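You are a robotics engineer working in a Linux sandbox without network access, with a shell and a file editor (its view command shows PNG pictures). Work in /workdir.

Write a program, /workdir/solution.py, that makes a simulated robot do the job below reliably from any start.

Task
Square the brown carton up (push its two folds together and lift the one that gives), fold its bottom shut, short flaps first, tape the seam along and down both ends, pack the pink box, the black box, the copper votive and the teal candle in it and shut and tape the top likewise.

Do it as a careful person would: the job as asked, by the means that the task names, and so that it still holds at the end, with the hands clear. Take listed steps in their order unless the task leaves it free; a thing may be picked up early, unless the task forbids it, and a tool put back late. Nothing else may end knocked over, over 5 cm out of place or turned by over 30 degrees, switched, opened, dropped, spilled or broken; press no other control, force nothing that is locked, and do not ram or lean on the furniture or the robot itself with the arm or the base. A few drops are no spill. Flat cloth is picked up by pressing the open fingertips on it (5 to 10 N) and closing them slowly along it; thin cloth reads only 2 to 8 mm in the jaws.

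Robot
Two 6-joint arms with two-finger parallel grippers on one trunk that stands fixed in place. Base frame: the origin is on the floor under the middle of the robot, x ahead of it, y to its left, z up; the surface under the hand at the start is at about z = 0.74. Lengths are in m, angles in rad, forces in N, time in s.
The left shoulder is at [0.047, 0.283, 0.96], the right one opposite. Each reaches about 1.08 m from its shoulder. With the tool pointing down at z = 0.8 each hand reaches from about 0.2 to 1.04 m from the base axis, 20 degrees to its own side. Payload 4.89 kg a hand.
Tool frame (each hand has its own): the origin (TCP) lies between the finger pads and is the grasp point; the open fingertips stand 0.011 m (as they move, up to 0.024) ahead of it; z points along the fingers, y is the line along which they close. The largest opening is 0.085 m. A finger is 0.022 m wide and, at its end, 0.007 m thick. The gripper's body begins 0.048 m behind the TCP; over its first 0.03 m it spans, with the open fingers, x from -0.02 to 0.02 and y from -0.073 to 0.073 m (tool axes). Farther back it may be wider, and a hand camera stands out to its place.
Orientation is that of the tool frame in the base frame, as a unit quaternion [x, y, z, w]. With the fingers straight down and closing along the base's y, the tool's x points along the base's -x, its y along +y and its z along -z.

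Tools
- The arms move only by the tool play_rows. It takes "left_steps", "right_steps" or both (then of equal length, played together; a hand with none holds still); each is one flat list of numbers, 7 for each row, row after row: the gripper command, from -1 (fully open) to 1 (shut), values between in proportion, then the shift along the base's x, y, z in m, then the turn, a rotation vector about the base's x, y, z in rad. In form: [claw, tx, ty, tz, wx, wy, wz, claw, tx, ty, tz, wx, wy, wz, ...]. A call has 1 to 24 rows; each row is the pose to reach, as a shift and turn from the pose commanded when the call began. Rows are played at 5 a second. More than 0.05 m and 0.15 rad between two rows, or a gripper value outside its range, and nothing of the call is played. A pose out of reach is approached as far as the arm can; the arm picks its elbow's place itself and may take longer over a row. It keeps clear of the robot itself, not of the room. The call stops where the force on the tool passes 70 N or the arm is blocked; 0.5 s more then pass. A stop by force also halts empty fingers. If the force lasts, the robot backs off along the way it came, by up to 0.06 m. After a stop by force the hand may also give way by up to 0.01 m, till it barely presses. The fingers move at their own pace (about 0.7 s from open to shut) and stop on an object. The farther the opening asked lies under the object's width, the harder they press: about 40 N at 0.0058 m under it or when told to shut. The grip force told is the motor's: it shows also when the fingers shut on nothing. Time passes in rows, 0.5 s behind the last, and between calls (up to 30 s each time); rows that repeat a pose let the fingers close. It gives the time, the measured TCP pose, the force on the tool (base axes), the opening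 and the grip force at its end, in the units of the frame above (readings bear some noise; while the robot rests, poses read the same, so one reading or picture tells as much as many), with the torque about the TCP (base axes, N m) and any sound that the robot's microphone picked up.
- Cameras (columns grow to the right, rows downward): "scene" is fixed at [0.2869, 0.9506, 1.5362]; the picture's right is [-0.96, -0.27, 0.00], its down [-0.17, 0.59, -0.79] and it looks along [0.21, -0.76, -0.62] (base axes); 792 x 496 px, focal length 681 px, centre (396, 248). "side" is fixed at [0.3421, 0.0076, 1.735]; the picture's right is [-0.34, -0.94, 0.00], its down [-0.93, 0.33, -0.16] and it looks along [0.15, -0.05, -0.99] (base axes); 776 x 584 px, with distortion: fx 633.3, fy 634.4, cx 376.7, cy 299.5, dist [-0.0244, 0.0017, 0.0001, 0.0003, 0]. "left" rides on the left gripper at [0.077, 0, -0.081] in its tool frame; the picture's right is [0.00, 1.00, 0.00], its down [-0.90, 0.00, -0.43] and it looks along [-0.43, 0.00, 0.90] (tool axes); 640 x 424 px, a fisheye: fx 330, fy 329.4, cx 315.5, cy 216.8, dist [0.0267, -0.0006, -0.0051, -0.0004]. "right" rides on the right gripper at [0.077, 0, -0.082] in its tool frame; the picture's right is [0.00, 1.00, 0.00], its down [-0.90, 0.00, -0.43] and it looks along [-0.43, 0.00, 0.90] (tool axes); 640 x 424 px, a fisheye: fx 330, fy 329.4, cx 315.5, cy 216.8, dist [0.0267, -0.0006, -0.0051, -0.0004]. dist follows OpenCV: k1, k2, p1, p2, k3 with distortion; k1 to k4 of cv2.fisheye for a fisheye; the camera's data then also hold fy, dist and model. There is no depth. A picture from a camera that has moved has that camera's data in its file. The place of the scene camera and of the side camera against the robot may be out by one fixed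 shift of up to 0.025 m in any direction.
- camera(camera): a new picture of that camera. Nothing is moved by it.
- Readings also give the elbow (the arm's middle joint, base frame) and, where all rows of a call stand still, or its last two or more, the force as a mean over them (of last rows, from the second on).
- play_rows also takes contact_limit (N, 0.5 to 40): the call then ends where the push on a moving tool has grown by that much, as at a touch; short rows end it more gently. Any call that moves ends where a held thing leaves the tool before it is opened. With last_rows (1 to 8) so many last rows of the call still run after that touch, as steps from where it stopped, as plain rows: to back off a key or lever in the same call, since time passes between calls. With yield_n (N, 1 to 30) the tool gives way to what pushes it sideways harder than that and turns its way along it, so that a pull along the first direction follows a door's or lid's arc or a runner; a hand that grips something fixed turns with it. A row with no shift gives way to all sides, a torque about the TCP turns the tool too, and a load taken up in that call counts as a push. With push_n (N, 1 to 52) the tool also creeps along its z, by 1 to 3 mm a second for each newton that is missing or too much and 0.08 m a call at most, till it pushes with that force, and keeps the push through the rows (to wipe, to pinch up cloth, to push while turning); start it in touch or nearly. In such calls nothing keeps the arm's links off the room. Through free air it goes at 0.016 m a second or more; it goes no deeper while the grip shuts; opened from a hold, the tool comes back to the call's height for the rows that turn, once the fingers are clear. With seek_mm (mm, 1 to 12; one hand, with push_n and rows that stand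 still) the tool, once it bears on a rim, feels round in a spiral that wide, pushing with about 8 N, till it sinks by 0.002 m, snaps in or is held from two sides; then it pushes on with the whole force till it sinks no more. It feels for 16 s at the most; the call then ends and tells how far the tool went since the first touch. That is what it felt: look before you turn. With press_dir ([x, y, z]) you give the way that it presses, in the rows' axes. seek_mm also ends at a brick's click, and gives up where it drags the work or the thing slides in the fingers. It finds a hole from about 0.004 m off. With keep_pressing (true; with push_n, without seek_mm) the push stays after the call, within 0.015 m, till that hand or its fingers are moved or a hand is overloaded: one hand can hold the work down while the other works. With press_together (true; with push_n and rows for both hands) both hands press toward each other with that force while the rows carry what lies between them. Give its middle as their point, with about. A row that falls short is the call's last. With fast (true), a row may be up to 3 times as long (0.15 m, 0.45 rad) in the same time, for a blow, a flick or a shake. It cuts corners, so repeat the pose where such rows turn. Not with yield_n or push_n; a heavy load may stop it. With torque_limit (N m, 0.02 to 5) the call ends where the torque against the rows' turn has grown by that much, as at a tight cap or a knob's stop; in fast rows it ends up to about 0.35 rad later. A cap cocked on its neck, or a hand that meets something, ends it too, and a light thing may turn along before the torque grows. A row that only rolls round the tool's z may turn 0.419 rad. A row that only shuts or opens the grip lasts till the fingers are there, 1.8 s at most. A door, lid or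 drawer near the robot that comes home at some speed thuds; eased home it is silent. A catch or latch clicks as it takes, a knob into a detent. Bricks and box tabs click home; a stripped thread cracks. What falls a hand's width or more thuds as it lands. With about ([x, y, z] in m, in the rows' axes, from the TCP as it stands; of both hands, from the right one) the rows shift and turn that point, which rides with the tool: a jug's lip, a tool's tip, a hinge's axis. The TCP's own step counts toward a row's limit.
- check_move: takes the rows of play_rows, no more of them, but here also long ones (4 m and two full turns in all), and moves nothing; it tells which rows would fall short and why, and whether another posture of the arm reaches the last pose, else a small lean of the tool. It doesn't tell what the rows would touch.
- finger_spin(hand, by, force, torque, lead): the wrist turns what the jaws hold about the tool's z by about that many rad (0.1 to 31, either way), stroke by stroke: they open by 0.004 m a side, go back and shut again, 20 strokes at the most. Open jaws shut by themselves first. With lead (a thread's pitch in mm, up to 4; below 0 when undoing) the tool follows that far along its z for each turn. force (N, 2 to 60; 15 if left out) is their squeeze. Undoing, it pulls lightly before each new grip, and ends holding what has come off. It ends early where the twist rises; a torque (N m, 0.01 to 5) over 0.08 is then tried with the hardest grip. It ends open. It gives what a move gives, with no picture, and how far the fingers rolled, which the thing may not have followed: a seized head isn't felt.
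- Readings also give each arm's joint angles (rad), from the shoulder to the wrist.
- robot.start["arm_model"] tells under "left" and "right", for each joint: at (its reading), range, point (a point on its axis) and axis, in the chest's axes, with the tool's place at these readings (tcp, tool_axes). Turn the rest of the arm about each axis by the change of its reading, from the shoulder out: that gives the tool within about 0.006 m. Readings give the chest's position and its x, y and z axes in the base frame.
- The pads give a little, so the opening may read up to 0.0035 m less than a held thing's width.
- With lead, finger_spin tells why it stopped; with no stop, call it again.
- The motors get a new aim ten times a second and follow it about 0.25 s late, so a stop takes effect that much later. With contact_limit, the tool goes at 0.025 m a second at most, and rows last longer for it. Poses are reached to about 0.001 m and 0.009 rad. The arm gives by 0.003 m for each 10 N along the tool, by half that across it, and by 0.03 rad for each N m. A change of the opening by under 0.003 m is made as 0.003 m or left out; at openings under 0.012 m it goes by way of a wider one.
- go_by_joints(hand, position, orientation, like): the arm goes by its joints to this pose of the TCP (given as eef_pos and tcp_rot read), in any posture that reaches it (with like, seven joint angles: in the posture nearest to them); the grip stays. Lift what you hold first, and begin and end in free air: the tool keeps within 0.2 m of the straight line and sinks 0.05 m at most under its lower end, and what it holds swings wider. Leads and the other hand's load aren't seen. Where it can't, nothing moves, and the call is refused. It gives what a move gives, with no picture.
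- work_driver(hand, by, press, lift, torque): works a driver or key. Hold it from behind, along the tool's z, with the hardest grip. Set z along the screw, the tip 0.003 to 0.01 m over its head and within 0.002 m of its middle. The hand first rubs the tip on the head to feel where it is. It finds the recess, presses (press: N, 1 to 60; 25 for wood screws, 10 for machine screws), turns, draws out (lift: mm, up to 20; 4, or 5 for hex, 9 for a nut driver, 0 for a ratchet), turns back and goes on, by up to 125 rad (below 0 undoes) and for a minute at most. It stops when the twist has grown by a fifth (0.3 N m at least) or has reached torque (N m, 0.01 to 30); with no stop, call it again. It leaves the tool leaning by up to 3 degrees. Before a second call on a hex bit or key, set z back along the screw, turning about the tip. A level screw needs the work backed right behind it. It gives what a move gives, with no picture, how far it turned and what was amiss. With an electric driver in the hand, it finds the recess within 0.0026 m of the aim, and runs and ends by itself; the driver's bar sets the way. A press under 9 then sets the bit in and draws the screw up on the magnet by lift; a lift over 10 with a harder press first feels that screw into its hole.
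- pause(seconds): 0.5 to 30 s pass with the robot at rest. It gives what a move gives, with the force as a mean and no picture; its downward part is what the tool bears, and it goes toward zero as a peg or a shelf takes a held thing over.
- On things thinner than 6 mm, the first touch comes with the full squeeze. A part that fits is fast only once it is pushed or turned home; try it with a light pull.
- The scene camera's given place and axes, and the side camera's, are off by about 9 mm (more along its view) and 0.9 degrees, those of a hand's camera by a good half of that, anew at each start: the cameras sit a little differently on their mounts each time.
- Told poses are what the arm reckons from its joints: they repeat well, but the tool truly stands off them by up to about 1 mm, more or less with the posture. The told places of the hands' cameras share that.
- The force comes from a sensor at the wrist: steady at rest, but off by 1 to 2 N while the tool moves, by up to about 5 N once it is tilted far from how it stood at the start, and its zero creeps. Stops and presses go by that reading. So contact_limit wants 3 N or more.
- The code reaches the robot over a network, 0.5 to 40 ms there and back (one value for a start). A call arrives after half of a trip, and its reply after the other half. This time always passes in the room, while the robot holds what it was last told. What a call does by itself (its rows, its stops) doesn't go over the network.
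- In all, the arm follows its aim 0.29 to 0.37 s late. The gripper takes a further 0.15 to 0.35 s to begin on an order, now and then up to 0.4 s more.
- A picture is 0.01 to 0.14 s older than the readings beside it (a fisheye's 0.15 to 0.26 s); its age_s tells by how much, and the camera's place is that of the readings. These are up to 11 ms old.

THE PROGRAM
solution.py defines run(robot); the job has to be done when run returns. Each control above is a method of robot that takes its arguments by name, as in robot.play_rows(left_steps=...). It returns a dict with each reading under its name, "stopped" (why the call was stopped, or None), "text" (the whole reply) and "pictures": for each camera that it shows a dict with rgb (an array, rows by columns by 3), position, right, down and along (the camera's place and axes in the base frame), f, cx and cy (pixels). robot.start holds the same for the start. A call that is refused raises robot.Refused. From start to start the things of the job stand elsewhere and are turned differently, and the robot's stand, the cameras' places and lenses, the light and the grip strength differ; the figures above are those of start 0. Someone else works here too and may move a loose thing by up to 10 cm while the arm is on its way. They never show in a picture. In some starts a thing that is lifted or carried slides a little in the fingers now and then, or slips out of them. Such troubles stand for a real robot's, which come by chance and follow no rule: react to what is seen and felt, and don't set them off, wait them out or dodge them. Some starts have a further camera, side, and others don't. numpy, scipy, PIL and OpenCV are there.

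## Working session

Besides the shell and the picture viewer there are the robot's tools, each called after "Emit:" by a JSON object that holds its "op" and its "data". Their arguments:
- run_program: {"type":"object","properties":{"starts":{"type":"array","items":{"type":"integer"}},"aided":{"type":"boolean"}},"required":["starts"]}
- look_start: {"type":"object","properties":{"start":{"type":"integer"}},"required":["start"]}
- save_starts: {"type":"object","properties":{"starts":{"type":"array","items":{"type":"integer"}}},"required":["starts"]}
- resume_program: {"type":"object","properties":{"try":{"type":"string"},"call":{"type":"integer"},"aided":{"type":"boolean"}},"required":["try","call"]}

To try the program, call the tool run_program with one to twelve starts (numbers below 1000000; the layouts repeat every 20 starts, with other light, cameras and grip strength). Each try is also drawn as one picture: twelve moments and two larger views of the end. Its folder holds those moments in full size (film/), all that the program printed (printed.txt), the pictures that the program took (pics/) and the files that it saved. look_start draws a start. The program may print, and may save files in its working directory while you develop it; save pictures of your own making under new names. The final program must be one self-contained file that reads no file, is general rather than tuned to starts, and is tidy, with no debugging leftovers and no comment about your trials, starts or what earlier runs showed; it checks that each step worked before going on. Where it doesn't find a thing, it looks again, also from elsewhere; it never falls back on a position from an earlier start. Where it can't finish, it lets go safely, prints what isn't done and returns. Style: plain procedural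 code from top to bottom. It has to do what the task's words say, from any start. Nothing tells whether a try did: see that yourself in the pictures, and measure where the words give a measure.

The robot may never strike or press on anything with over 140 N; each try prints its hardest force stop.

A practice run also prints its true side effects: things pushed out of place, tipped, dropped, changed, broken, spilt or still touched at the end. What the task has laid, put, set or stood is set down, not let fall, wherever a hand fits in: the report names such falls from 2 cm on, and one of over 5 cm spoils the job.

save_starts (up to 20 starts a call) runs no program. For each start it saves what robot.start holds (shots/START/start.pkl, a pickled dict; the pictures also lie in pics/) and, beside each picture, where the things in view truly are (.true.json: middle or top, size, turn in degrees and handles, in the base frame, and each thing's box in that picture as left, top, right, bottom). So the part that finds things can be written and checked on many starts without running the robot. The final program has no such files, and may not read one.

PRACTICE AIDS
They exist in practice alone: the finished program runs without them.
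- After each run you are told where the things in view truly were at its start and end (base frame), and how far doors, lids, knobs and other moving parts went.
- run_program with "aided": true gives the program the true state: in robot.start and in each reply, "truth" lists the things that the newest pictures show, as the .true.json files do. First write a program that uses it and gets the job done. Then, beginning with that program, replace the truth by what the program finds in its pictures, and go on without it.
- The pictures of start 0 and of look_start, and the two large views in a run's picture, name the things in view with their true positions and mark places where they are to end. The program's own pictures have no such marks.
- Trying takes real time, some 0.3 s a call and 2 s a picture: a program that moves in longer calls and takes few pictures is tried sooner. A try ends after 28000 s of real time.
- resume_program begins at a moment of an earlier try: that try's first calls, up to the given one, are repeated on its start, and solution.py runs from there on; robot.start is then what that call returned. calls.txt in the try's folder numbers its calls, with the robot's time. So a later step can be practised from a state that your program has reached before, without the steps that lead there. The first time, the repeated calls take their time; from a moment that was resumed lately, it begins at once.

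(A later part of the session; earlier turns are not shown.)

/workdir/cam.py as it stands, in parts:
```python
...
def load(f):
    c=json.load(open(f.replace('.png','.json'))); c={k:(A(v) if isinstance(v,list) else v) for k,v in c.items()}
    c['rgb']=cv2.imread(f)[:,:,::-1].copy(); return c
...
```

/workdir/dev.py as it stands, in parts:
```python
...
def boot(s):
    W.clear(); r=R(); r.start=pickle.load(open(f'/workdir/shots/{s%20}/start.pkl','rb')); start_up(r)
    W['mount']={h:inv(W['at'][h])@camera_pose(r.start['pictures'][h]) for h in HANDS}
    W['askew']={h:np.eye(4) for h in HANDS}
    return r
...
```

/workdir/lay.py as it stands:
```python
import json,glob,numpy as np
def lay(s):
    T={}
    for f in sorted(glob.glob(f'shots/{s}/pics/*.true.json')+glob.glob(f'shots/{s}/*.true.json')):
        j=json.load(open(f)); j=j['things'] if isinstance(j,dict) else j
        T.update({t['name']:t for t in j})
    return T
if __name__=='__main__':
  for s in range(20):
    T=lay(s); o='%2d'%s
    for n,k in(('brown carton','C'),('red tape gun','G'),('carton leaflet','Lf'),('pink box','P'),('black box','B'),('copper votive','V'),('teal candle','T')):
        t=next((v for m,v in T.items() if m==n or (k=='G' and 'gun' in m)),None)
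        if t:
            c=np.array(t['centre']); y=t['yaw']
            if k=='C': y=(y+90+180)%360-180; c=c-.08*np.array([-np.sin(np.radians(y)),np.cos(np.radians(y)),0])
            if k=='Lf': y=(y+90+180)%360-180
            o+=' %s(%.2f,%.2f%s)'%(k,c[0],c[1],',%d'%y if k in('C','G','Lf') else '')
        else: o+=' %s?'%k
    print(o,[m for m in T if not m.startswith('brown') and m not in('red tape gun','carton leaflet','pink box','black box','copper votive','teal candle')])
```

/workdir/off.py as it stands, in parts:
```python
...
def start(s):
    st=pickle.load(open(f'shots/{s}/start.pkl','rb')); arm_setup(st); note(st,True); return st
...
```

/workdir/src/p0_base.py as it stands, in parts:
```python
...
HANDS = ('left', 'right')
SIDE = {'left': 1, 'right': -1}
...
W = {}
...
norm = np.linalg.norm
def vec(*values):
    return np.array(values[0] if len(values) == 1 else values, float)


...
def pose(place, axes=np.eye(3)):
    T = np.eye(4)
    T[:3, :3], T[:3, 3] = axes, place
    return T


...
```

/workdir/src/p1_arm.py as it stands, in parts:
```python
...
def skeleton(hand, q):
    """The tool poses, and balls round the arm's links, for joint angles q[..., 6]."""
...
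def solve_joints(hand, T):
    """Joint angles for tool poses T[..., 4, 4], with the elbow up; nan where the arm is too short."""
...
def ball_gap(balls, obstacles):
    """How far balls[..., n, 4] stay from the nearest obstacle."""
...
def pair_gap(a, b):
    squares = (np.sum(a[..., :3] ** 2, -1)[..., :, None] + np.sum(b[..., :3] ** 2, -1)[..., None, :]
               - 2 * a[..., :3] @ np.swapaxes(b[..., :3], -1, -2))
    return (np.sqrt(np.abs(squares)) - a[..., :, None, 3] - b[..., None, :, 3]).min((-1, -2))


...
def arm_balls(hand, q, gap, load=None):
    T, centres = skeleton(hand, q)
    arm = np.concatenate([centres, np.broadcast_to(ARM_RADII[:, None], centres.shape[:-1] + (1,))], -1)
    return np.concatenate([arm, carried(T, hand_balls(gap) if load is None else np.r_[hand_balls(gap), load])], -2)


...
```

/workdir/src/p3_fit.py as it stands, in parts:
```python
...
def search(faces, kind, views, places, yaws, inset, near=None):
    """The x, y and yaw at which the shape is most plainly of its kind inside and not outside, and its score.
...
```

```bash
cd /workdir && cat src/p7_job.py
```

```text
# ---------------------------------------------------------------- feeling the way

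NOTHING = np.zeros((0, 4))


def both(frame, path):
    """The left and the right hand's poses along a path of pairs in this frame."""
    return [[frame @ pair[i] for pair in path] for i in (0, 1)]


def nudged(hand, way):
    return shift(way) @ W['aim'][hand]


def bear(hand, way, wanted, tare, most=0.008, stiffness=2500):
    """Move a hand along way till it presses with about the wanted force. Returns how far that was."""
    gone, felt = 0, 0
    for _ in range(7):
        before, felt = felt, (tare - force(hand)) @ way
        step = np.clip(np.clip((wanted - felt) / stiffness, -0.003, 5 / stiffness), -most - gone, most - gone)
        if abs(wanted - felt) < 0.8 or abs(step) < 0.0003 or 0.7 * wanted < before <= felt < min(before + 0.2, wanted):
            break
        must(move(**{hand: nudged(hand, step * way)}, hold=2), 'pressing')
        gone += step
    return gone


def withdraw(*hands, height=0.1):
    """Draw hands back along their fingers and up."""
    back = {hand: W['aim'][hand] @ up(-0.04) for hand in hands}
    must(move(**{hand: [T, up(height - 0.04) @ T] for hand, T in back.items()}, step=0.03), 'withdrawing')


# ---------------------------------------------------------------- the goods

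def short_of(hand, T):
    return norm(W['at'][hand][:3, 3] - T[:3, 3])


def pick_up(name, odd=False):
    """Lift a good with the right hand. Returns False if the hand has no room for that."""
    width = GOODS[name][2]
    for _ in range(6):
        frame, hold, free = choose_grasp(name, odd)
        trace('grasp', name, frame, hold[:3, 3], free)
        if free < 0.002:
            return False
        before = W['things'][name]
        travel(left=AWAY, right=up(0.09) @ frame @ hold, right_gap=width + 0.014)
        if not still_there(name):
            continue
        now = W['things'][name]
        frame = shift(now[:3, 3] - before[:3, 3]) @ turn(Z, wrap(heading(now) - heading(before), 180), before[:3, 3]) @ frame
        hand = frame @ hold
        move(right=up(0.055) @ hand, hold=1)
        if not move(right=hand, contact_limit=7) or short_of('right', hand) < 0.004:
            grip(right=width - 0.003)
            if gripping('right'):
                lower = good_shape(name)[0] * (1, 1, 0.2)
                W['load']['right'] = carried(inv(hold), np.c_[lower, np.full(len(lower), 0.012)])
                W['held'] = name, frame, hold
                if not move(right=up(0.12) @ hand, step=0.02, hold=1) and gripping('right'):
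                    return True
                del W['load']['right']
        grip(right=width + 0.014)
        must(move(right=up(0.12) @ hand), 'leaving the ' + name)
    raise Stuck('the %s could not be picked up' % name)


def put_down(target=None, height=0.1):
    """Take the held good to that height over the target (or over where it stood) and set it down.

    Returns 'down', 'lost', or 'blocked' if it is still held."""
    name, home, hold = W['held']
    hand = (home if target is None else target) @ hold
    try:
        travel(left=AWAY, right=up(height) @ hand, but=[name])
    except Stuck:
        if gripping('right'):
            raise
    if gripping('right'):
        stop = move(right=up(-0.008) @ hand, contact_limit=5)
        trace('set down', stop, W['at']['right'][2, 3] - hand[2, 3])
        if gripping('right') and short_of('right', hand) > 0.02:
            must(move(right=up(height) @ hand, step=0.02), 'lifting the ' + name)
            return 'blocked'
    there = gripping('right') or short_of('right', hand) < 0.02
    del W['load']['right']
    grip(right=GOODS[name][2] + 0.008)
    back = W['aim']['right'] @ up(-0.04)
    must(move(right=[back, up(max(0, hand[2, 3] + height - back[2, 3])) @ back], step=0.025, hold=2), 'leaving the ' + name)
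    return 'down' if there else 'lost'


def nearest_good(name):
    others = [other for other in GOODS if other != name and other in W['blocks']]
    if not others:
        raise Stuck('no room to grip the ' + name)
    return min(others, key=lambda other: norm(W['things'][other][:3, 3] - W['things'][name][:3, 3]))


def set_aside(name, spot=None):
    """Move a good out of the way, to this spot or to any. Returns False if the hand has no room to grip it."""
    for _ in range(4):
        spot = choose_parking(name) if spot is None else spot
        trace('parking', name, spot)
        if not pick_up(name, True):
            return False
        result = put_down(spot)
        if result == 'down':
            place_thing(name, spot)
            return True
        if result == 'blocked':
            put_down()
        look_over_goods()
        spot = None
    raise Stuck('the %s could not be put aside' % name)


def look_over_goods():
    for name in GOODS:
        if name in W['blocks']:
            find_again(name)


# ---------------------------------------------------------------- squaring the carton up

def make_room():
    """Choose where to work, and move the goods that are in the way there. Returns where to square the carton up."""
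    for _ in range(4):
        place, moves = plan_work()
        trace('station', W['station'], W['spread'], 'place', place, [name for name, _ in moves])
        stuck = next((name for name, spot in moves if not set_aside(name, spot)), None)
        if stuck is None:
            return place
        if not set_aside(nearest_good(stuck)):
            break
    raise Stuck('the goods could not be moved out of the way')


def slide_flat(place):
    """Press on the flat carton with both hands and slide it there."""
    travel(*[W['things']['flat'] @ T for T in slide_pair(0.07)], left_gap=0, right_gap=0)
    if not still_there('flat'):
        return False
    flat = W['things']['flat']
    must(move(*both(flat, [slide_pair(0.03)]), hold=2), 'coming down on the carton')
    tares = {hand: force(hand) for hand in HANDS}
    must(move(*both(flat, [slide_pair(0.009)]), step=0.008, hold=2), 'pressing on the carton')
    for hand in HANDS:
        bear(hand, -Z, 7, tares[hand], 0.005)
    pressing = [inv(flat) @ W['aim'][hand] for hand in HANDS]
    must(move(*[[blend(flat, place, share) @ T for share in np.linspace(0.2, 1, 5)] for T in pressing], step=0.008, hold=1), 'sliding the carton')
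    place_thing('flat', place)
    must(move(*both(place, [slide_pair(0.07)]), step=0.02), 'leaving the carton')
    return True


def bend_walls(flat, most):
    """From the flat carton's folds, raise the upper fold and bend the walls over to the angle most."""
    def arc(angles, squeezes):
        return both(flat, [squaring_pair(*at) for at in zip(angles, squeezes)])

    must(move(*arc([2], [-0.005]), step=0.02, hold=2), 'going to the folds')
    tare = force('left')
    must(move(*arc([2], [0.0088]), step=0.003, hold=1), 'pushing the folds together')
    must(move(*arc([5, 8, 11, 14], [0.0088] * 4), step=0.015, hold=2), 'lifting the fold')
    if (force('left') - tare) @ flat[:3, 1] < 10:
        return False
    angles = np.arange(18, 101, 4.1)
    must(move(*arc(angles, np.interp(angles, (14, 30, 45), (0.0088, 0.0007, 0))), step=0.015, hold=1), 'raising the fold')
    away = nudged('left', 0.04 * flat[:3, 1])
    must(move(left=[away, shift(0.08 * flat[:3, 1] + 0.15 * Z) @ away]), 'leaving the fold')
    angles = np.r_[np.linspace(104, most, 12), most, most, np.linspace(most, 70, 12)]
    must(move(right=arc(angles, 0 * angles)[1], step=0.025), 'bending the walls over')
    return True


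def square_up():
    place = make_room()
    for _ in range(7):
        flat = W['things']['flat']
        if norm(flat[:3, 3] - place[:3, 3]) > 0.008 or abs(heading(flat) - heading(place)) > 2.5:
            if not slide_flat(place):
                place = make_room()
                continue
        travel(*[W['things']['flat'] @ up(0.06) @ T for T in squaring_pair(2, -0.005)], left_gap=0.05, right_gap=0.05)
        if not still_there('flat'):
            place = make_room()
            continue
        flat = W['things']['flat']
        if norm(flat[:3, 3] - place[:3, 3]) > 0.008 or abs(heading(flat) - heading(place)) > 2.5:
            continue
        bent = bend_walls(flat, 142)
        if bent:
            place_carton('lying', flat @ SQUARED)
        must(move(**{hand: nudged(hand, 0.01 * SIDE[hand] * flat[:3, 1] + 0.07 * Z) for hand in HANDS}), 'leaving the folds')
        if bent and see_carton('lying'):
            return
        find_again('flat')
    raise Stuck('the carton did not square up')


# ---------------------------------------------------------------- turning the carton

def carry_carton(path):
    """Both hands take the carton along a path of pairs, or back to its first if they are stopped. Returns whether they got there."""
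    W['load'] = dict.fromkeys(HANDS, NOTHING)
    stop = move(*zip(*path[1:-1]), step=0.022) or move(*path[-1], step=0.012, hold=2)
    if stop and 'held thing left' not in stop:
        reached = np.argmin([norm(pair[0] - W['aim']['left']) for pair in path])
        if reached < len(path) - 1:
            move(*zip(*path[reached::-1]), step=0.015)
    W['load'] = {}
    return not stop


def stand_on_end():
    for _ in range(5):
        lying = W['things']['carton']
        slant = best_upending(lying, W['station'], obstacles('carton'))[2]
        frames = upend_frames(lying, up(0.001) @ W['station'])
        travel(*[frames[0] @ T for T in pinch_pair(slant, 0.065)], left_gap=0.03, right_gap=0.03)
        pinch = [frames[0] @ T for T in pinch_pair(slant)]
        if not move(*pinch, contact_limit=8) or max(map(short_of, HANDS, pinch)) < 0.01:
            grip(left=0, right=0)
            grips = [inv(frames[0]) @ W['aim'][hand] for hand in HANDS]
            if min(map(opening, HANDS)) > 0.0008 and carry_carton([[frame @ T for T in grips] for frame in frames]):
                place_carton('sleeve', W['station'])
        grip(left=0.03, right=0.03)
        must(move(*[W['aim'][hand] @ up(-0.07) for hand in HANDS], step=0.025), 'leaving the flaps')
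        state = see_carton('sleeve', 'lying')
        if state == 'sleeve':
            return
        if state is None:
            break
    raise Stuck('the carton could not be stood on end')


def turn_over():
    states = ('bottom shut', 'on end', 'open')
    k = 0
    for _ in range(6):
        start = W['things']['carton']
        hover, near, tight = (tumble_path(k, start, up(0.001) @ W['station'], W['spread'], gap)[0] for gap in (0.03, 0.012, -0.002))
        travel(*[up(0.06) @ T for T in hover[0]], left_gap=0.06, right_gap=0.06)
        must(move(*near[0], step=0.02, hold=2), 'going to the walls')
        tares = {hand: force(hand) for hand in HANDS}
        must(move(*tight[0], step=0.005, hold=2), 'squeezing the walls')
        squeeze = np.mean([(force(hand) - tares[hand]) @ start[:3, 1] * SIDE[hand] for hand in HANDS])
        trace('squeeze', squeeze)
        if carry_carton(tight):
            place_carton(states[k + 1], W['station'])
        across = unit(W['aim']['left'][:3, 3] - W['aim']['right'][:3, 3])
        must(move(*[[nudged(hand, SIDE[hand] * out * across + height * Z) for out, height in ((0.01, 0), (0.03, 0), (0.05, 0.08))] for hand in HANDS],
                  step=0.02), 'leaving the walls')
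        state = see_carton(*states[k:k + 2])
        if state is None:
            break
        k = states.index(state)
        if k == 2:
            return
    raise Stuck('the carton could not be turned over')


# ---------------------------------------------------------------- shutting and taping

def fold_flaps(hinge):
    """Fold the short flaps, then the long ones; the right hand ends holding all of them down."""
    frame = W['things']['carton']
    splay = max(0, -W['bends'].min())
    short, left, right = short_flaps_path(hinge, splay), left_flap_path(hinge, splay), right_flap_path(hinge, splay)
    straddle = [frame @ T for T in straddle_path(hinge)]
    travel(*[frame @ T for T in short[0]], left_gap=0, right_gap=0)
    must(move(*both(frame, short[1:2]), step=0.025), 'going to the short flaps')
    must(move(*both(frame, short[2:]), step=0.01, hold=2), 'folding the short flaps')
    must(move(right=[frame @ short[i][1] for i in (-3, -5)], step=0.02), 'leaving the near flap')
    W['grip']['right'] = WIDE
    must(move(right=[up(0.02) @ W['aim']['right'], up(0.02) @ straddle[0], straddle[0]], step=0.02, hold=2), 'opening over the near flap')
    must(move(right=straddle[1:], step=0.01, hold=2), 'holding the short flaps')
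    must(move(left=nudged('left', 0.04 * frame[:3, 0] + 0.07 * Z)), 'leaving the far flap')
    travel(left=frame @ left[0])
    must(move(left=frame @ left[1], step=0.025, hold=2), 'going to the left flap')
    tare = force('left')
    must(move(left=[frame @ T for T in left[2:] + [up(-0.006) @ left[-1]]], step=0.01, hold=2), 'folding the left flap')
    must(move(right=nudged('right', 0.11 * Z), step=0.03, hold=2), 'leaving the short flaps')
    bear('left', -Z, 20, tare)
    travel(right=frame @ right[0], right_gap=0.06)
    must(move(right=frame @ right[1], step=0.025, hold=2), 'going to the right flap')
    W['tare'] = force('right')
    must(move(right=[frame @ T for T in right[2:] + [up(-0.006) @ right[-1]]], step=0.01, hold=2), 'folding the right flap')
    must(move(left=nudged('left', 0.05 * frame[:3, 1] + 0.08 * Z), step=0.03, hold=2), 'leaving the left flap')
    state = 'bottom shut' if hinge == BOTTOM_UP else 'top shut'
    place_carton(state, frame)
    if not see_carton(state, hands=['left']):
        raise Stuck('the flaps are not shut')


def gun_slant(gun):
    """The most slanting hand that reaches the gun's handle."""
    def free(slant):
        poses = [gun_grip(slant), gun_grip(slant) @ up(-0.06), up(0.05) @ gun_grip(slant) @ up(-0.06), up(0.17) @ gun_grip(slant)]
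        return least_room(gun[None], [leg(poses, gaps=(0.06, 0))], obstacles('gun'))[0]

    return max(range(GUN_LEAN, -5, -5), key=lambda slant: min(free(slant), 0.01))


def holds_gun():
    return gripping('left') and 0.015 < opening('left') < 0.035


def fetch_gun():
    """Lift the gun. Its handle rises first in a loose grip, so that the head hangs lower than it is to be for taping."""
    for _ in range(6):
        slant = gun_slant(W['things']['gun'])
        trace('gun slant', slant)
        travel(left=up(0.05) @ W['things']['gun'] @ gun_grip(slant) @ up(-0.06), left_gap=0.06)
        if not still_there('gun'):
            continue
        hand = W['things']['gun'] @ gun_grip(slant)
        move(left=hand @ up(-0.045), hold=1)
        if not move(left=hand, contact_limit=7):
            grip(left=0.0195)
            W['load']['left'] = gun_load(GUN_LEAN, GUN_SAG)
            if holds_gun():
                move(left=up(0.2 * sin(GUN_LEAN + 5 - slant)) @ hand, step=0.01, hold=2)
                grip(left=0)
            if holds_gun() and not move(left=up(0.17) @ hand, step=0.02, hold=1) and holds_gun():
                del W['blocks']['gun']
                return
            del W['load']['left']
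        grip(left=0.06)
        withdraw('left')
    raise Stuck('the tape gun could not be picked up')


def return_gun():
    home = W['things']['gun']
    hand = home @ gun_grip(gun_slant(home))
    W['load']['left'] = gun_load(GUN_LEAN, GUN_SAG)
    travel(left=up(0.17) @ hand)
    must(move(left=up(0.025) @ hand, step=0.015, hold=2), 'lowering the tape gun')
    move(left=up(-0.002) @ hand, contact_limit=8)
    del W['load']['left']
    grip(left=0.06)
    withdraw('left')
    place_thing('gun', home)


def true_gun(hinge):
    """Push the gun's head against the carton's left wall, which turns it in the fingers to a known lean."""
    frame = W['things']['carton']
    travel(left=frame @ truing_pose(hinge, 0.07))
    must(move(left=frame @ truing_pose(hinge, 0), step=0.01, hold=2), 'truing the tape gun')
    must(move(left=frame @ up(0.06) @ truing_pose(hinge, 0.025), step=0.025), 'leaving the wall')
    W['load']['left'] = gun_load(GUN_LEAN)


def hold_beside_seam(hinge):
    """The right hand gives the seam free and holds the carton down beside it."""
    frame = W['things']['carton']
    W['grip']['right'] = 0.066
    lifted = nudged('right', 0.04 * Z)
    must(move(right=[lifted, shift(-0.11 * frame[:3, 1]) @ lifted]), 'leaving the seam')
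    W['grip']['right'] = 0
    must(move(right=up(0.03) @ frame @ side_hold(hinge), hold=2), 'going to the side')
    W['tare'] = force('right')
    must(move(right=up(-0.003) @ frame @ side_hold(hinge), step=0.008, hold=2), 'holding the carton')


def lay_tape(hinge):
    """Roll the tape up the near end, along the seam and down the far end, and cut it.

    Returns whether the tape was heard to run on each of the three, and to part only at the blade."""
    frame = W['things']['carton']
    ahead = frame[:3, 0]

    def roll(*points, step=0.006):
        must(move(left=[frame @ taping_pose(hinge, *point) for point in points], step=step, hold=2), 'taping')

    def ran(rips):
        whole = heard('rip') >= rips and not heard('snap') and holds_gun()
        trace('tape heard', heard('rip'), heard('snap'), whole)
        W['heard'] = []
        return whole

    travel(left=frame @ taping_pose(hinge, -0.145, 0.01, 15))
    roll((-0.135, -0.047, 15), step=0.015)
    tare, W['heard'] = force('left'), []
    roll((-0.119, -0.047, 15))
    near = -0.119 + bear('left', ahead, 5.8, tare, 0.016, 800)
    roll((near, 0.004, 15), (near - 0.002, 0.012, 12), (near + 0.002, 0.019, 6), (near + 0.012, 0.019, 0), (near + 0.013, 0.013, 0))
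    if not ran(1):
        return False
    top = 0.013 - bear('left', -Z, 8, tare, 0.014)
    for x, pitch in ((-0.07, -3), (-0.04, -5), (0.02, -5), (0.06, -20), (0.075, -35), (0.09, -50)):
        roll((x, top, pitch), step=0.008)
        if x == -0.04 and W['grip']['right'] > 0:
            if not ran(1):
                return False
            hold_beside_seam(hinge)
        if (tare - force('left')) @ ahead > 5:
            return False
        top -= bear('left', -Z, 7.5, tare, 0.004, 2500 + 28 * pitch)
    tare[:2] = force('left')[:2]
    for far in near + np.arange(0.226, 0.25, 0.003):
        roll((far, top, -50))
        if (force('left') - tare)[2] < 2.5:
            break
    if not ran(3):
        return False
    roll((far, top - 0.006, -50))
    far -= bear('left', -ahead, 5.8, tare, 0.014, 800)
    roll((far, top - 0.075, -50))
    trace('near, top, far', near, top, far)
    whole = ran(1)
    for pitch in (-42, -37, -32, -27):
        roll((far + 0.0005 * max(pitch + 40, 0), top - 0.075, pitch))
        if heard('snap'):
            return whole
    return False


def clear_gun():
    """Take the gun's head off the carton, whichever face it is on."""
    frame = W['things']['carton']
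    x = apply(inv(frame) @ W['aim']['left'] @ inv(gun_grip(GUN_LEAN)), ROLLER)[0]
    out = frame[:3, 0] * np.sign(x) * (abs(x) > 0.1)
    must(move(left=[nudged('left', 0.03 * out + 0.01 * Z), nudged('left', 0.045 * out + 0.085 * Z)], step=0.015), 'leaving the tape')


def tape_seam(hinge):
    state = 'bottom shut' if hinge == BOTTOM_UP else 'top shut'
    for _ in range(3):
        fetch_gun()
        bear('right', -Z, 12 if W['grip']['right'] > 0 else 18, W['tare'])
        true_gun(hinge)
        whole = lay_tape(hinge)
        clear_gun()
        if whole:
            withdraw('right')
        return_gun()
        if whole and see_carton(state, state.replace('shut', 'sprung')) == state:
            return
        if whole or not see_carton(state, hands=['left']):
            break
    raise Stuck('the tape does not hold')


# ---------------------------------------------------------------- packing

def splay_flaps():
    frame = W['things']['carton']
    for out in (X, Y):
        path = splay_path(out)
        travel(*[frame @ T for T in path[0]], left_gap=0, right_gap=0)
        must(move(*both(frame, path[1:2]), step=0.02), 'going between the flaps')
        must(move(*both(frame, path[2:]), step=0.01, hold=2), 'bending the flaps out')
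        must(move(*both(frame, path[4:1:-2] + path[:1]), step=0.02), 'leaving the flaps')
    place_carton('splayed', frame)
    if not see_carton('splayed'):
        raise Stuck('the open carton is not to be found')


def pack(name):
    for _ in range(6):
        if not pick_up(name):
            if not set_aside(name) and not set_aside(nearest_good(name)):
                break
            continue
        result = put_down(W['things']['carton'] @ packed_pose(name), 0.21)
        if result == 'blocked' and see_carton('splayed', hands=['left']):
            result = put_down(W['things']['carton'] @ packed_pose(name), 0.21)
        if result == 'down':
            del W['blocks'][name]
            return
        if result == 'blocked':
            break
        find_again(name)
    raise Stuck('the %s could not be packed' % name)


def pack_goods():
    W['work'] = W['work at the station']
    for name in GOODS:
        pack(name)
    if not see_carton('splayed'):
        raise Stuck('the packed carton is not to be found')
```

```bash
cd /workdir && cat e_x.py; echo ------; cat e_cm2.py; echo ------; cat a_cm3.py; echo -----; cat dev.py; echo ----; cat t2.py; cat par; nproc
```

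```text
def exp9():
    hinge = UPRIGHT
    frame = W['things']['carton']
    ahead = frame[:3, 0]
    fetch_gun()
    bear('right', -Z, 12, W['tare'])
    true_gun(hinge)

    def roll(*points, step=0.006):
        must(move(left=[frame @ taping_pose(hinge, *point) for point in points], step=step, hold=2), 'taping')

    travel(left=frame @ taping_pose(hinge, -0.145, 0.01, 15))
    for rise, pitch in ((0, 15), (1.0, 15), (0, 20), (0.5, 15), (1.0, 15), (0, 15)):
        trace('VARIANT', rise, pitch)
        z = -0.047 - 0.008 * rise
        roll((-0.135, z, pitch), step=0.015)
        tare = force('left')
        roll((-0.119, z, pitch))
        way = unit(ahead + rise * Z)
        gone = bear('left', way, 5.8 * way @ ahead, tare, 0.022, 800 * (way @ ahead) ** 2)
        near, z = -0.119 + gone * way @ ahead, z + gone * way[2]
        trace('near', near, z)
        for dz in (0.003, 0.006, 0.01, 0.016, 0.03):
            roll((near, z + dz, pitch))
        roll((-0.145, z + 0.03, pitch))
    raise SystemExit


STEPS[9] = ('exp', exp9)
------

def run(robot):
    start_up(robot)
    W['limits'] = {h: W['limits'][h].copy() for h in HANDS}
    for h in HANDS:
        W['limits'][h][0, 1] = -1.6
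    W['blocks'] = {k: W['blocks'][k] for k in ('bench', 'mast')}
    dice = np.random.default_rng(2)
    out = []
    while len(out) < 400:
        hand = HANDS[len(out) % 2]
        other = HANDS[hand == 'left']
        away = tool((0.6, SIDE[other] * 0.6, 1.1), -Z, -X)
        q0 = solve_joints(hand, W['aim'][hand])
        q1 = np.radians(dice.uniform([-60, -65, 70, 60, 45, -130], [90, 30, 158, 230, 140, 130]))
        q = np.linspace(q0, q1, 25)[1:]
        P = [blend(W['aim'][other], away, min(1, k / 4)) for k in range(1, 25)]
        qs = {hand: q, other: solve_joints(other, vec(P))}
        T = skeleton(hand, q)[0]
        if np.abs(np.nan_to_num(solve_joints(hand, T) - q, nan=9)).max() > 0.01 or room(qs, obstacles(), dict.fromkeys(HANDS, WIDE)).min() < 0.02:
            continue
        rows = {hand: T, other: P}
        try:
            r = robot.check_move(**{h + '_steps': [float(v) for t in rows[h] for v in (-1, *np.concatenate(between(W['aim'][h], t)))] for h in HANDS})
        except robot.Refused as e:
            continue
        out.append((hand, q, r['text']))
    pickle.dump(out, open('cm.pkl', 'wb'))
------
exec(open('dev.py').read()); import re,collections
boot(0); out=pickle.load(open(glob.glob('runs/037*')[0]+'/cm.pkl','rb'))
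S=[]
for kind,hand,P,text in out:
    m=re.search(r'(\w+) hand would fall short: row (\d+).*?\(row \d+: ([^;]*)',text)
    if not m or m[2]=='1': continue
    k=int(m[2])-1; h=m[1]
    b=arm_balls(h,solve_joints(h,blend(P[h][max(k-1,0)],P[h][k],.5)),0.085)
    if 'body' in m[3] and pair_gap(b[:5],b[18:])>.025 and ball_gap(b[7:],[W['blocks']['bench']])>.005: S.append(b[[0,6],:3]*(1,SIDE[h],1))
S=vec(S)
def d(v):
    p=S[:,:1]+(S[:,1:]-S[:,:1])*np.linspace(0,v[1],80)[:,None]
    return norm(p[...,:2]-(v[0],0),axis=-1).min(1)-v[2]
r=least_squares(d,[-.06,.95,.13],loss='soft_l1',f_scale=.002); print(r.x,(d(r.x)*1000).round())
def d2(v):
    p=S[:,:1]+(S[:,1:]-S[:,:1])*np.linspace(0,v[1],80)[:,None]
    return norm((np.abs(p[...,:2]-(v[0],0))-v[3]).clip(0),axis=-1).min(1)-v[2]
r=least_squares(d2,[-.06,.95,.1,.03],loss='soft_l1',f_scale=.002); print(r.x,(d2(r.x)*1000).round())
for x0 in (-.1,-.08,-.06,-.04):
    r=least_squares(lambda v:d([x0,*v]),[.93,.13],loss='soft_l1',f_scale=.002,bounds=([.8,0],[1.3,1])); print(x0,r.x,(d([x0,*r.x])*1000).round())
ARM_RADII[:7]=[.088,.08,.08,.085,.09,.095,.104]
for size,x0 in ((0.076,-.06),(.02,-.06),(.01,-.06),(.01,-.08)):
    B=block(shift(x0,0,.7),(size,size,1.2))
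    print(size,x0,[int(1000*ball_gap(np.c_[np.linspace(*s,7),ARM_RADII[:7]],[B])) for s in S])
-----
import pickle,glob,time,json,os,sys
exec(''.join(open(f).read() for f in sorted(glob.glob('/workdir/src/p[0-9]*.py'))))
from lay import lay
class R: pass
def boot(s):
    W.clear(); r=R(); r.start=pickle.load(open(f'/workdir/shots/{s%20}/start.pkl','rb')); start_up(r)
    W['mount']={h:inv(W['at'][h])@camera_pose(r.start['pictures'][h]) for h in HANDS}
    W['askew']={h:np.eye(4) for h in HANDS}
    return r
def survey_views(s):
    if s>9: V=run_views('023_start%d'%s,range(8)); W['things']={}; W['askew']={h:np.eye(4) for h in HANDS}; W['blocks']={k:W['blocks'][k] for k in ('bench','mast')}; return V,lay(s)
    boot(s); d=sorted(glob.glob(f'/workdir/runs/02[23]_start{s}'))[-1]; out=pickle.load(open(d+'/views.pkl','rb'))
    fs=[f for f in sorted(glob.glob(d+'/pics/*.png')) if '/000_' not in f]; V=[]; T=lay(s%20)
    for p,f in zip(out,fs):
        p['rgb']=cv2.imread(f)[:,:,::-1].copy(); W['at']=p['at']; V.append(make_view(p['hand'],p))
        W['mount'][p['hand']]=inv(p['at'][p['hand']])@camera_pose(p)
        t=p['truth']; T.update({x['name']:x for x in (t['things'] if isinstance(t,dict) else t)})
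    return V,T
def show(ims,f='/workdir/v/a.png',cols=4,w=480):
    ims=[cv2.resize(np.ascontiguousarray(i),(w,int(w*ims[0].shape[0]/ims[0].shape[1])),interpolation=cv2.INTER_AREA if w<=i.shape[1] else cv2.INTER_CUBIC) for i in ims]
    ims=[i if i.ndim==3 else cv2.cvtColor(i,cv2.COLOR_GRAY2RGB) for i in ims]
    ims+=[ims[0]*0]*(-len(ims)%cols)
    cv2.imwrite(f,np.vstack([np.hstack(ims[i:i+cols]) for i in range(0,len(ims),cols)])[:,:,::-1])
def u8(c,k=140): return np.clip(np.nan_to_num(c*k,nan=0),0,255).astype(np.uint8)
np.set_printoptions(suppress=True,precision=4,linewidth=200)
def draw(v,faces,im=None,col=(0,255,0)):
    im=u8(v['colours']) if im is None else im
    for f in faces:
        b=np.linspace(f,np.roll(f,-1,0),8,axis=1).reshape(-1,3); cv2.polylines(im,[np.round(project(v,b)*16).astype(np.int32)],True,col,1,cv2.LINE_AA,4)
    return im
def crop(im,uv,r): return cv2.getRectSubPix(im,(2*r,2*r),tuple(map(float,np.clip(uv,0,[639,423]))))
ar=np.arange
def truth_world(s):
    boot(s)
    for n,T in pickle.load(open('/workdir/v/world%d.pkl'%s,'rb')).items(): place_thing(n,T)
    W['gun home']=W['things']['gun']
def xy(T): return '(%.3f %.3f %.0f)'%(T[0,3],T[1,3],heading(T))

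def trace(*a): print('   ',*[np.round(x,3) if isinstance(x,(float,np.ndarray,np.floating)) else x for x in a])
def run_views(d,idx=None):
    d=sorted(glob.glob('/workdir/runs/'+d))[-1]; boot(int(d.split('start')[-1])); out=pickle.load(open(d+'/views.pkl','rb'))
    fs=[f for f in sorted(glob.glob(d+'/pics/*.png')) if '/000_' not in f][-len(out):]; V=[]
    for i,(p,f) in enumerate(zip(out,fs)):
        if (idx is not None and i not in idx) or p['hand']=='scene': continue
        p['rgb']=cv2.imread(f)[:,:,::-1].copy(); W['at']=p['at']; W['reply']=p['reply']; v=make_view(p['hand'],p); v['truth']=p['truth']; V.append(v)
        W['mount'][p['hand']]=inv(p['at'][p['hand']])@camera_pose(p); W['askew']=p['askew']; W['things']=p['things']; W['blocks']=p['blocks']
    return V
def state(d,k):
    d=sorted(glob.glob('/workdir/runs/'+d))[-1]; W.update(pickle.load(open(d+'/state.pkl','rb'))[k])

def why(frame,legs,blocks):
    for k,(poses,gaps,loads) in enumerate(legs):
        q={h:solve_joints(h,frame@T) for h,T in poses.items()}; b={h:arm_balls(h,q[h],gaps[h],loads.get(h)) for h in q}; d={}
        for h in q:
            lo,hi=W['limits'][h]; sl=np.minimum(q[h]-lo,hi-q[h]).min(0)*.3
            d[h[0]+'j%d'%np.nan_to_num(sl,nan=-1).argmin()]=np.nan_to_num(sl,nan=-1).min()
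            d[h[0]+'own']=np.minimum(pair_gap(b[h][...,:5,:],b[h][...,18:,:]),pair_gap(b[h][...,9:17,:],b[h][...,23:,:])+.015).min()
            d[h[0]+'table']=(b[h][...,2]-b[h][...,3]).min()-TABLE+.025
            for n in blocks: d[h[0]+':'+n[:7]]=ball_gap(b[h],[W['blocks'][n]]).min()
        if len(q)==2: d['pair']=pair_gap(b['left'],b['right']).min()
        print('   leg',k,' '.join('%s=%.0f'%(n,v*1000) for n,v in sorted(d.items(),key=lambda x:np.nan_to_num(x[1],nan=-1))[:3] if not v>=.035))
def why2(s,*fr,lim=15):
  import io,contextlib
  truth_world(s); bl=[n for n in W['blocks'] if n!='carton' and n not in GOODS]
  for f in fr:
    F=flat_pose(*f); b=io.StringIO()
    with contextlib.redirect_stdout(b):
        why(F,taping_legs(UPRIGHT)+taping_legs(BOTTOM_UP),[n for n in bl if n!='gun']); why(F,closing_legs(UPRIGHT,25)+closing_legs(BOTTOM_UP,0)+packing_legs()+tumble_legs(32)+tumble_legs(45),bl)
    names='tU2 tU1 tUt tB2 tB1 tBt cU0 cU1 cU2 cB0 cB1 cB2 spX spY p0 p1 p2 p3 t32b t32a t45b t45a'.split()
    bad=lambda l:[x for x in l.replace(' =','=').split()[2:] if '=' in x and float(x.split('=')[1])<lim]
    print(' ',f,'table %.3f'%table_room(F[None],.11,.085)[0],' | '.join(n+' '+' '.join(bad(l)) for n,l in zip(names,b.getvalue().split('\n')) if bad(l)))
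----
exec(open('dev.py').read())
for s in map(int,sys.argv[1:]):
    truth_world(s); t=time.time(); o=str(s)
    try:
        P,moves=plan_work(); S=W['station']; k=[np.allclose(x[0],S) and x[1]==W['spread'] for x in stations()].index(True)
        fixed=obstacles('carton',*GOODS)
        r=min(least_room(S[None],l,b)[0] for l,b in((taping_legs(UPRIGHT)+taping_legs(BOTTOM_UP),obstacles('carton','gun',*GOODS)),(closing_legs(UPRIGHT,25)+closing_legs(BOTTOM_UP,0)+packing_legs()+tumble_legs(W['spread']),fixed)))
        o+=' st#%d %s %.0f | slide %s'%(k,xy(S),r*1000,xy(inv(W['things']['flat'])@P))
        for n,F in moves: o+=' %s[%.0f]%s'%(n[:4],choose_grasp(n,True)[2]*1000,xy(F)); place_thing(n,F)
        place_carton('splayed',S); o+=' then'
        for n in GOODS:
            o+=' %.0f'%(choose_grasp(n)[2]*1000)
            if choose_grasp(n)[2]<.002: o+='/%.0f'%(choose_grasp(n,True)[2]*1000)
            del W['blocks'][n]
    except Stuck as e: o+=' '+str(e)
    print(o,'%.1fs'%(time.time()-t))
#!/bin/bash
export OMP_NUM_THREADS=1 OPENBLAS_NUM_THREADS=1
(python3 $1 0 1 2 3 4 5 6 7 8 9 > v/o1.txt 2>&1 &  python3 $1 10 11 12 13 14 15 16 17 18 19 > v/o2.txt 2>&1; wait); cat v/o1.txt v/o2.txt
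2
```

```bash
cd /workdir && cat > a_cm4.py <<'EOF'
exec(open('dev.py').read()); import re,collections
boot(4); out=pickle.load(open(glob.glob('runs/044*')[0]+'/cm.pkl','rb'))
C=collections.Counter()
rows=[]
for hand,q,text in out:
    m=re.search(r'(\w+) hand would fall short: row (\d+).*?\(row \d+: ([^;]*)',text)
    if not m: C['ok']+=1; continue
    C[(m[1]==hand,re.sub(r'[\d.]+','',m[3])[:60])]+=1
    if m[1]==hand: rows.append((hand,int(m[2]),q,m[3],text))
for k,v in C.items(): print(k,v)
for hand,k,q,why_,text in rows[:60]:
    T,b=skeleton(hand,q[k-1]); print(hand[0],k,np.degrees(q[k-1]).round().astype(int),T[:3,3].round(2),why_[:40])
print(rows[0][4] if rows else out[0][2])
EOF
python3 a_cm4.py
```

```text
ok 383
(True, 'joint  at its end ( is at the shoulder)') 5
(True, "the arm would meet the robot's body") 10
(True, "the arm can't take that pose from this posture") 2
l 24 [  82  -42  126  121  111 -107] [0.06 0.09 1.19] joint 6 at its end (1 is at the shoulder
r 21 [ 47 -20  77 161  53 -93] [0.09 0.03 1.71] joint 3 at its end (1 is at the shoulder
r 24 [ 70 -20 141  79 112  65] [ 0.06 -0.3   0.92] the arm would meet the robot's body
l 22 [-50 -20  75 207 133  27] [0.14 0.57 1.79] the arm can't take that pose from this p
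r 22 [ 53 -35  85 108  60  64] [ 0.03 -0.04  1.54] the arm would meet the robot's body
l 19 [ 57 -30 108 182  75 -36] [ 0.09 -0.    1.57] the arm would meet the robot's body
r 23 [  46    8   83  217   72 -106] [0.31 0.14 1.59] joint 3 at its end (1 is at the shoulder
l 23 [ 39 -24 143  72 131  -3] [0.16 0.37 0.96] the arm would meet the robot's body
l 24 [-21 -42 106 179 136 102] [0.21 0.52 1.61] the arm can't take that pose from this p
l 22 [ 66 -19  93 108 128 -47] [0.24 0.04 1.37] the arm would meet the robot's body
l 24 [ 58 -21  93 215  79 -95] [0.06 0.09 1.73] the arm would meet the robot's body
l 23 [ 72  -5 134  86 127 -94] [0.14 0.23 0.93] joint 6 at its end (1 is at the shoulder
l 24 [ 58 -22  78  60  59 -94] [-0.01  0.04  1.37] the arm would meet the robot's body
l 23 [ 53 -15 151  93 129 103] [0.14 0.34 0.88] the arm would meet the robot's body
r 23 [ 64  -6  80 183  68 -91] [0.07 0.13 1.67] the arm would meet the robot's body
l 24 [ 49 -26 109 212  50 -43] [0.03 0.01 1.58] the arm would meet the robot's body
r 24 [-58 -15  87  85  80 126] [ 0.43 -0.68  1.28] joint 6 at its end (1 is at the shoulder
left hand would fall short: row 24 (row 24: joint 6 at its end (1 is at the shoulder); short by 0.004 m and 0.96 rad; another posture of the arm reaches the last pose)
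```

```bash
cd /workdir && cat >> a_cm4.py <<'EOF'
print()
B=[]
for hand,k,q,why_,text in rows:
    if 'body' in why_:
        b=arm_balls(hand,q[k-1],0.085); b0=arm_balls(hand,q[k-2],0.085)
        d=norm(b[:,:2]-(-.08,0),axis=1)-b[:,3]; i=7+d[7:].argmin(); d0=norm(b0[:,:2]-(-.08,0),axis=1)-b0[:,3]
        own=np.minimum(pair_gap(b[:5],b[18:]),pair_gap(b[9:17],b[23:])+.015)
        print(hand[0],k,'upper %.3f'%d[:7].min(),'ball',i,b[i].round(3),'gap %.3f prev %.3f'%(d[i],d0[7:].min()),'own %.3f'%own,'bench %.3f'%ball_gap(b[7:],[W['blocks']['bench']]))
b=arm_balls('right',np.radians([48,-46,117,141,107,9]),.085); d=norm(b[:,:2]-(-.08,0),axis=1)-b[:,3]; i=7+d[7:].argmin(); print('104',i,b[i],d[i],d[:7].min())
ok=[]
for hand,q,text in out:
    m=re.search(r'(\w+) hand would fall short: row (\d+)',text); n=int(m[2])-1 if m else 24
    if n: ok.append(arm_balls(hand,q[:n],0.085)[:,7:]*(1,SIDE[hand],1,1))
ok=np.concatenate(ok).reshape(-1,4); d=norm(ok[:,:2]-(-.08,0),axis=1)-ok[:,3]
for i in np.argsort(d)[:40]: print(ok[i].round(3),d[i].round(3))
EOF
python3 a_cm4.py | tail -53; grep -n "near the robot" -B6 -A6 runs/041_start104/log.txt | cut -c1-260 | head -40
```

```text
left hand would fall short: row 24 (row 24: joint 6 at its end (1 is at the shoulder); short by 0.004 m and 0.96 rad; another posture of the arm reaches the last pose)

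r 24 upper 0.284 ball 20 [ 0.023 -0.114  1.103  0.046] gap 0.108 prev 0.113 own 0.020 bench 0.080
r 22 upper 0.250 ball 31 [ 0.02  -0.02   1.584  0.009] gap 0.093 prev 0.094 own 0.169 bench 0.448
l 19 upper 0.258 ball 43 [0.037 0.022 1.516 0.014] gap 0.105 prev 0.133 own 0.143 bench 0.466
l 23 upper 0.229 ball 18 [0.096 0.217 1.173 0.046] gap 0.234 prev 0.238 own 0.031 bench 0.128
l 22 upper 0.277 ball 20 [0.049 0.079 1.541 0.046] gap 0.105 prev 0.120 own 0.037 bench 0.499
l 24 upper 0.259 ball 25 [0.013 0.136 1.641 0.027] gap 0.138 prev 0.137 own 0.147 bench 0.494
l 24 upper 0.260 ball 28 [ 0.001 -0.003  1.374  0.005] gap 0.076 prev 0.082 own 0.170 bench 0.493
l 23 upper 0.251 ball 20 [0.09  0.133 1.031 0.046] gap 0.170 prev 0.181 own 0.040 bench 0.045
r 23 upper 0.273 ball 25 [0.039 0.036 1.627 0.027] gap 0.097 prev 0.128 own 0.161 bench 0.520
l 24 upper 0.244 ball 39 [ 0.005 -0.     1.54   0.009] gap 0.076 prev 0.106 own 0.178 bench 0.482
104 36 [ 0.1203 -0.1371  1.4311  0.014 ] 0.22876575296724722 0.2419801340113474
[ 0.006 -0.011  1.362  0.046] 0.041
[-0.024  0.008  1.177  0.014] 0.042
[-0.025  0.01   1.2    0.014] 0.042
[-0.024  0.005  1.155  0.014] 0.042
[-0.071  0.047  1.067  0.005] 0.043
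[-0.063  0.047  1.238  0.005] 0.045
[-0.042  0.032  1.071  0.005] 0.045
[-0.043  0.044  1.08   0.009] 0.048
[-0.034  0.037  1.243  0.009] 0.05
[-0.003 -0.002  1.465  0.027] 0.05
[-0.031  0.027  1.233  0.005] 0.051
[-0.065  0.058  1.248  0.009] 0.051
[-0.071  0.06   1.075  0.009] 0.051
[-0.042  0.042  1.062  0.005] 0.052
[0.005 0.051 1.37  0.046] 0.053
[-0.043  0.05   1.074  0.009] 0.053
[-0.07   0.057  1.057  0.005] 0.053
[-0.025  0.031  1.226  0.009] 0.054
[-0.023  0.017  1.223  0.005] 0.055
[-0.034  0.044  1.238  0.009] 0.055
[-0.012  0.012  1.133  0.013] 0.056
[-0.062  0.058  1.23   0.005] 0.056
[-0.033  0.051  1.255  0.013] 0.056
[-0.071  0.065  1.069  0.009] 0.057
[-0.064  0.064  1.243  0.009] 0.057
[-0.031  0.038  1.225  0.005] 0.057
[-0.04   0.059  1.09   0.013] 0.058
[-0.02   0.032  1.232  0.009] 0.059
[0.01  0.049 1.321 0.043] 0.059
[-0.013  0.014  1.114  0.009] 0.059
[-0.043  0.064  1.274  0.014] 0.06
[-0.025  0.049  1.228  0.013] 0.06
[-0.063  0.072  1.26   0.013] 0.061
[-0.064  0.064  1.049  0.005] 0.061
[-0.002  0.023  1.163  0.02 ] 0.061
[-0.037  0.051  1.053  0.005] 0.062
[-0.098  0.064  1.062  0.005] 0.062
[0.003 0.069 1.076 0.046] 0.062
[0.014 0.047 1.271 0.043] 0.062
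[-0.067  0.075  1.085  0.013] 0.063
48-  65.7    . l[395, 245, 976] F[0.6, 0.3, 0.5] o50 r[376, -136, 968] F[0.7, 0.0, 0.3] o48 
49-  71.1    . l[318, 85, 1128] F[0.0, -0.1, 0.4] o50 r[318, -135, 1129] F[0.8, 0.0, 0.2] o48 
50-  71.1   pic 12 left TRUE [0.384, 0.008, 0.742] -93.0 0 bbf=0 btf=0 bw=101 fbf=0 ftf=0 lbf=0 ltf=0 lw=78
51-  71.1   pic 13 right TRUE [0.384, 0.008, 0.742] -93.0 0 bbf=0 btf=0 bw=101 fbf=0 lbf=0 ltf=0 lw=78 rbf=0 rtf=0 rw=78
52-  71.1 lying [ 0.382 -0.01  -3.057 11.816 -0.743  0.2    8.514  5.539] 0.369 0.674
53-  71.1 ===== 2 stand it on end
54:  76.4    . l[263, -34, 1139] F[0.8, 2.3, 3.1] o30 r[224, -140, 1404] F[2.8, -0.5, 4.0] o30 stops so far: 1 | stopped in row 16 (right hand): the arm was blocked (arm near the robot's body); the commanded pose is now the measured one
55-  80.1    . l[284, -10, 1115] F[-1.6, 0.8, 4.5] o30 r[223, -134, 1299] F[0.5, -3.4, 4.3] o30 right hand out of reach, approached as far as the arm can: row 5 (row 5: the arm would meet the robot's body; short by 0.009 m and 0.017 rad) | stops so far: 1
56-  82.9    . l[262, 40, 1064] F[-1.3, 1.0, 4.5] o30 r[186, -116, 1237] F[-0.1, -2.2, 4.0] o30 right hand out of reach, approached as far as the arm can: row 4 (row 4: joint 2 at its end (1 is at the shoulder); short by 0.031 m and 0.052 rad) | stops so far: 
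57-  82.9 Traceback (most recent call last):
58-  File "solution.py", line 1890, in run
59-    step()
60-    ~~~~^^
```

View /workdir/start0/pics/000_scene.png

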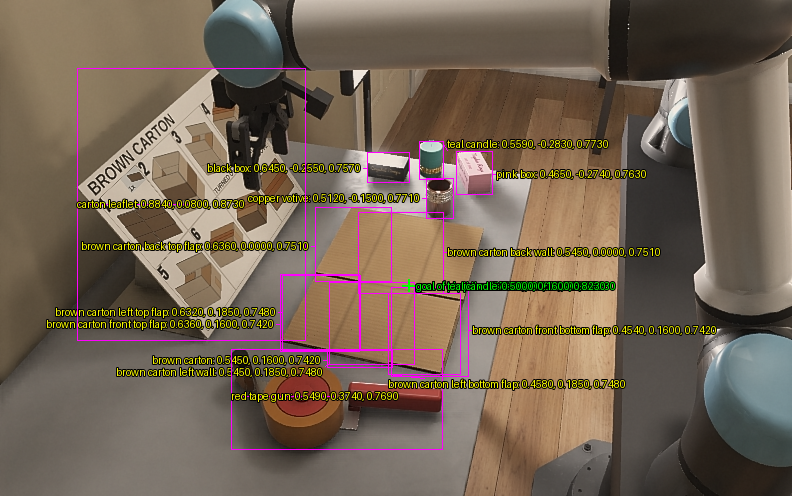

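```bash
cd /workdir && cat > a_cm5.py <<'EOF'
exec(open('dev.py').read()); import re,collections
boot(4); out=pickle.load(open(glob.glob('runs/044*')[0]+'/cm.pkl','rb'))
q0=np.radians([48,-46,117,141,107,9]); b0=arm_balls('right',q0,.085)
Q=[]
for hand,q,text in out:
    m=re.search(r'(\w+) hand would fall short: row (\d+)',text); n=int(m[2])-1 if m else 24
    Q+=list(q[:n])
Q=vec(Q); B=arm_balls('right',Q,.085)
for i in (6,12,16,19,22,25,28): 
    d=norm(B[:,i,:3]-b0[i,:3],axis=1); print(i,b0[i],d.min().round(3),np.degrees(Q[d.argmin()]).round())
d=np.abs(Q-q0)[:,2:].max(1); print(np.degrees(Q[np.argsort(d)[:4]]).round())
C=collections.Counter()
for kind,hand,P,text in pickle.load(open(glob.glob('runs/037*')[0]+'/cm.pkl','rb')):
    m=re.search(r'(\w+) hand would fall short: row (\d+).*?\(row \d+: ([^;]*)',text)
    C[kind,m and re.sub(r'[\d.]+','',m[3])[:50]]+=1
print(C)
EOF
python3 a_cm5.py; grep -rh "stopped in row\|would meet" runs/0[23][0-9]*/log.txt | sed 's/.*stopped in row [0-9]* //; s/.*(row [0-9]*: //; s/[0-9.]\+//g' | cut -c1-80 | sort | uniq -c | sort -rn | head; ls runs/041_start104 runs/041_start104/film; cat runs/041_start104/calls.txt | tail -12 | cut -c1-200
```

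```text
6 [-0.2472 -0.5551  1.2552  0.104 ] 0.016 [ 46. -48. 136.  87. 106. 112.]
12 [-0.0081 -0.4853  1.3282  0.044 ] 0.014 [ 54. -46. 115. 139. 114. -64.]
16 [ 0.1182 -0.3853  1.3829  0.046 ] 0.016 [ 54. -46. 115. 139. 114. -64.]
19 [ 0.0129 -0.2721  1.4204  0.046 ] 0.017 [ 52. -43. 114. 137. 113. -60.]
22 [ 0.0921 -0.2191  1.4507  0.043 ] 0.013 [ 52. -43. 114. 137. 113. -60.]
25 [ 0.1487 -0.1884  1.4622  0.027 ] 0.019 [ 51. -42. 111. 132. 133. -88.]
28 [ 0.2099 -0.0986  1.4044  0.005 ] 0.051 [ 52. -43. 114. 137. 113. -60.]
[[ 27.  -2. 118. 140. 105.   9.]
 [ 30.  -2. 120. 145. 106.   9.]
 [-13. -13. 112. 144. 105.   8.]
 [-14. -15. 113. 146. 106.   9.]]
Counter({(0, "the arm would meet the robot's body"): 120, (1, 'the arm would meet the other arm'): 98, (2, 'the arm would meet the other arm'): 92, (2, None): 28, (1, None): 22})
     89 (right hand): the force on the tool changed by as much as was asked; the command
     21 (right hand): the held thing left the tool; the commanded pose is now the measur
     16 (left hand): the force on the tool changed by as much as was asked; the commande
     13 the arm would meet the robot's body; short by  m and  rad)
     11 (left hand): the held thing left the tool; the commanded pose is now the measure
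      6 the arm would meet the other arm; short by  m and  rad)
      3 the arm would mee
      2 the arm would meet the other arm; short by  m and  rad) | stops so far: 
      2 (right hand): the force on the tool passed its limit at  N (the readings are fro
      2 (left hand): the arm was blocked (arm near the other arm); the commanded pose is
runs/041_start104:
calls.txt
film
film.png
log.txt
pics
printed.txt
solution.py
state.pkl
views.pkl

runs/041_start104/film:
00_0s.png
01_7s.png
02_28s.png
03_34s.png
04_44s.png
05_50s.png
06_65s.png
07_71s.png
08_83s.png
09_83s.png
10_91s.png
11_91s.png
34 64.7 s play_rows
35 65.7 s play_rows
36 71.1 s play_rows
37 71.1 s camera
38 71.2 s camera
39 76.4 s play_rows
40 80.1 s play_rows
41 82.9 s play_rows
42 83.0 s camera
43 86.8 s play_rows
44 90.6 s play_rows
45 90.6 s camera
```

```bash
cd /workdir && python3 - <<'EOF'
exec(open('dev.py').read())
V=pickle.load(open('runs/041_start104/views.pkl','rb'))
boot(4)
for p in V[-4:]:
    r=p['reply']
    for h in HANDS:
        T=pose(r[h+'_eef_pos'],Rotation.from_quat(r[h+'_tcp_rot']).as_matrix())
        print(p['t'],h,np.degrees(r[h+'_joint angles']).round(),np.degrees(solve_joints(h,T)).round())
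print(np.degrees(W['limits']['right']))
print(np.degrees(pickle.load(open('shots/4/start.pkl','rb'))['arm_model']['right']['range']))
EOF
```

```text
71.1 left [ 33. -15.   0. 106.  95.  88. -27.] [ 33. -15. 106.  95.  88. -27.]
71.1 right [ 26. -21.   0. 110.  93.  87. -34.] [ 26. -21. 110.  93.  87. -34.]
71.1 left [ 33. -15.   0. 106.  95.  88. -27.] [ 33. -15. 106.  95.  88. -27.]
71.1 right [ 26. -21.   0. 110.  93.  87. -34.] [ 26. -21. 110.  93.  87. -34.]
82.9 left [ 60. -10.   0. 146. 193. 120.  47.] [ 60. -10. 146. 193. 120.  47.]
82.9 right [-33. -95.   0. 123.  74.  38.  -5.] [ 70. -40. 134. 151. 128.  53.]
90.6 left [ 60. -20.   0. 138. 174. 120.  47.] [ 60. -20. 138. 174. 120.  47.]
90.6 right [-33. -84.   0. 112.  74.  38.  -5.] [ 70. -40. 123. 140. 128.  53.]
[[-170.      -36.       15.      -66.0002   12.     -175.0002]
 [ 170.      112.0001  164.      273.0001  168.      175.0002]]
[[-170.      170.    ]
 [ -94.9998  112.0001]
 [   0.        0.    ]
 [   2.0002  164.    ]
 [ -66.0002  273.0001]
 [-170.      170.    ]
 [-175.0002  175.0002]]
```

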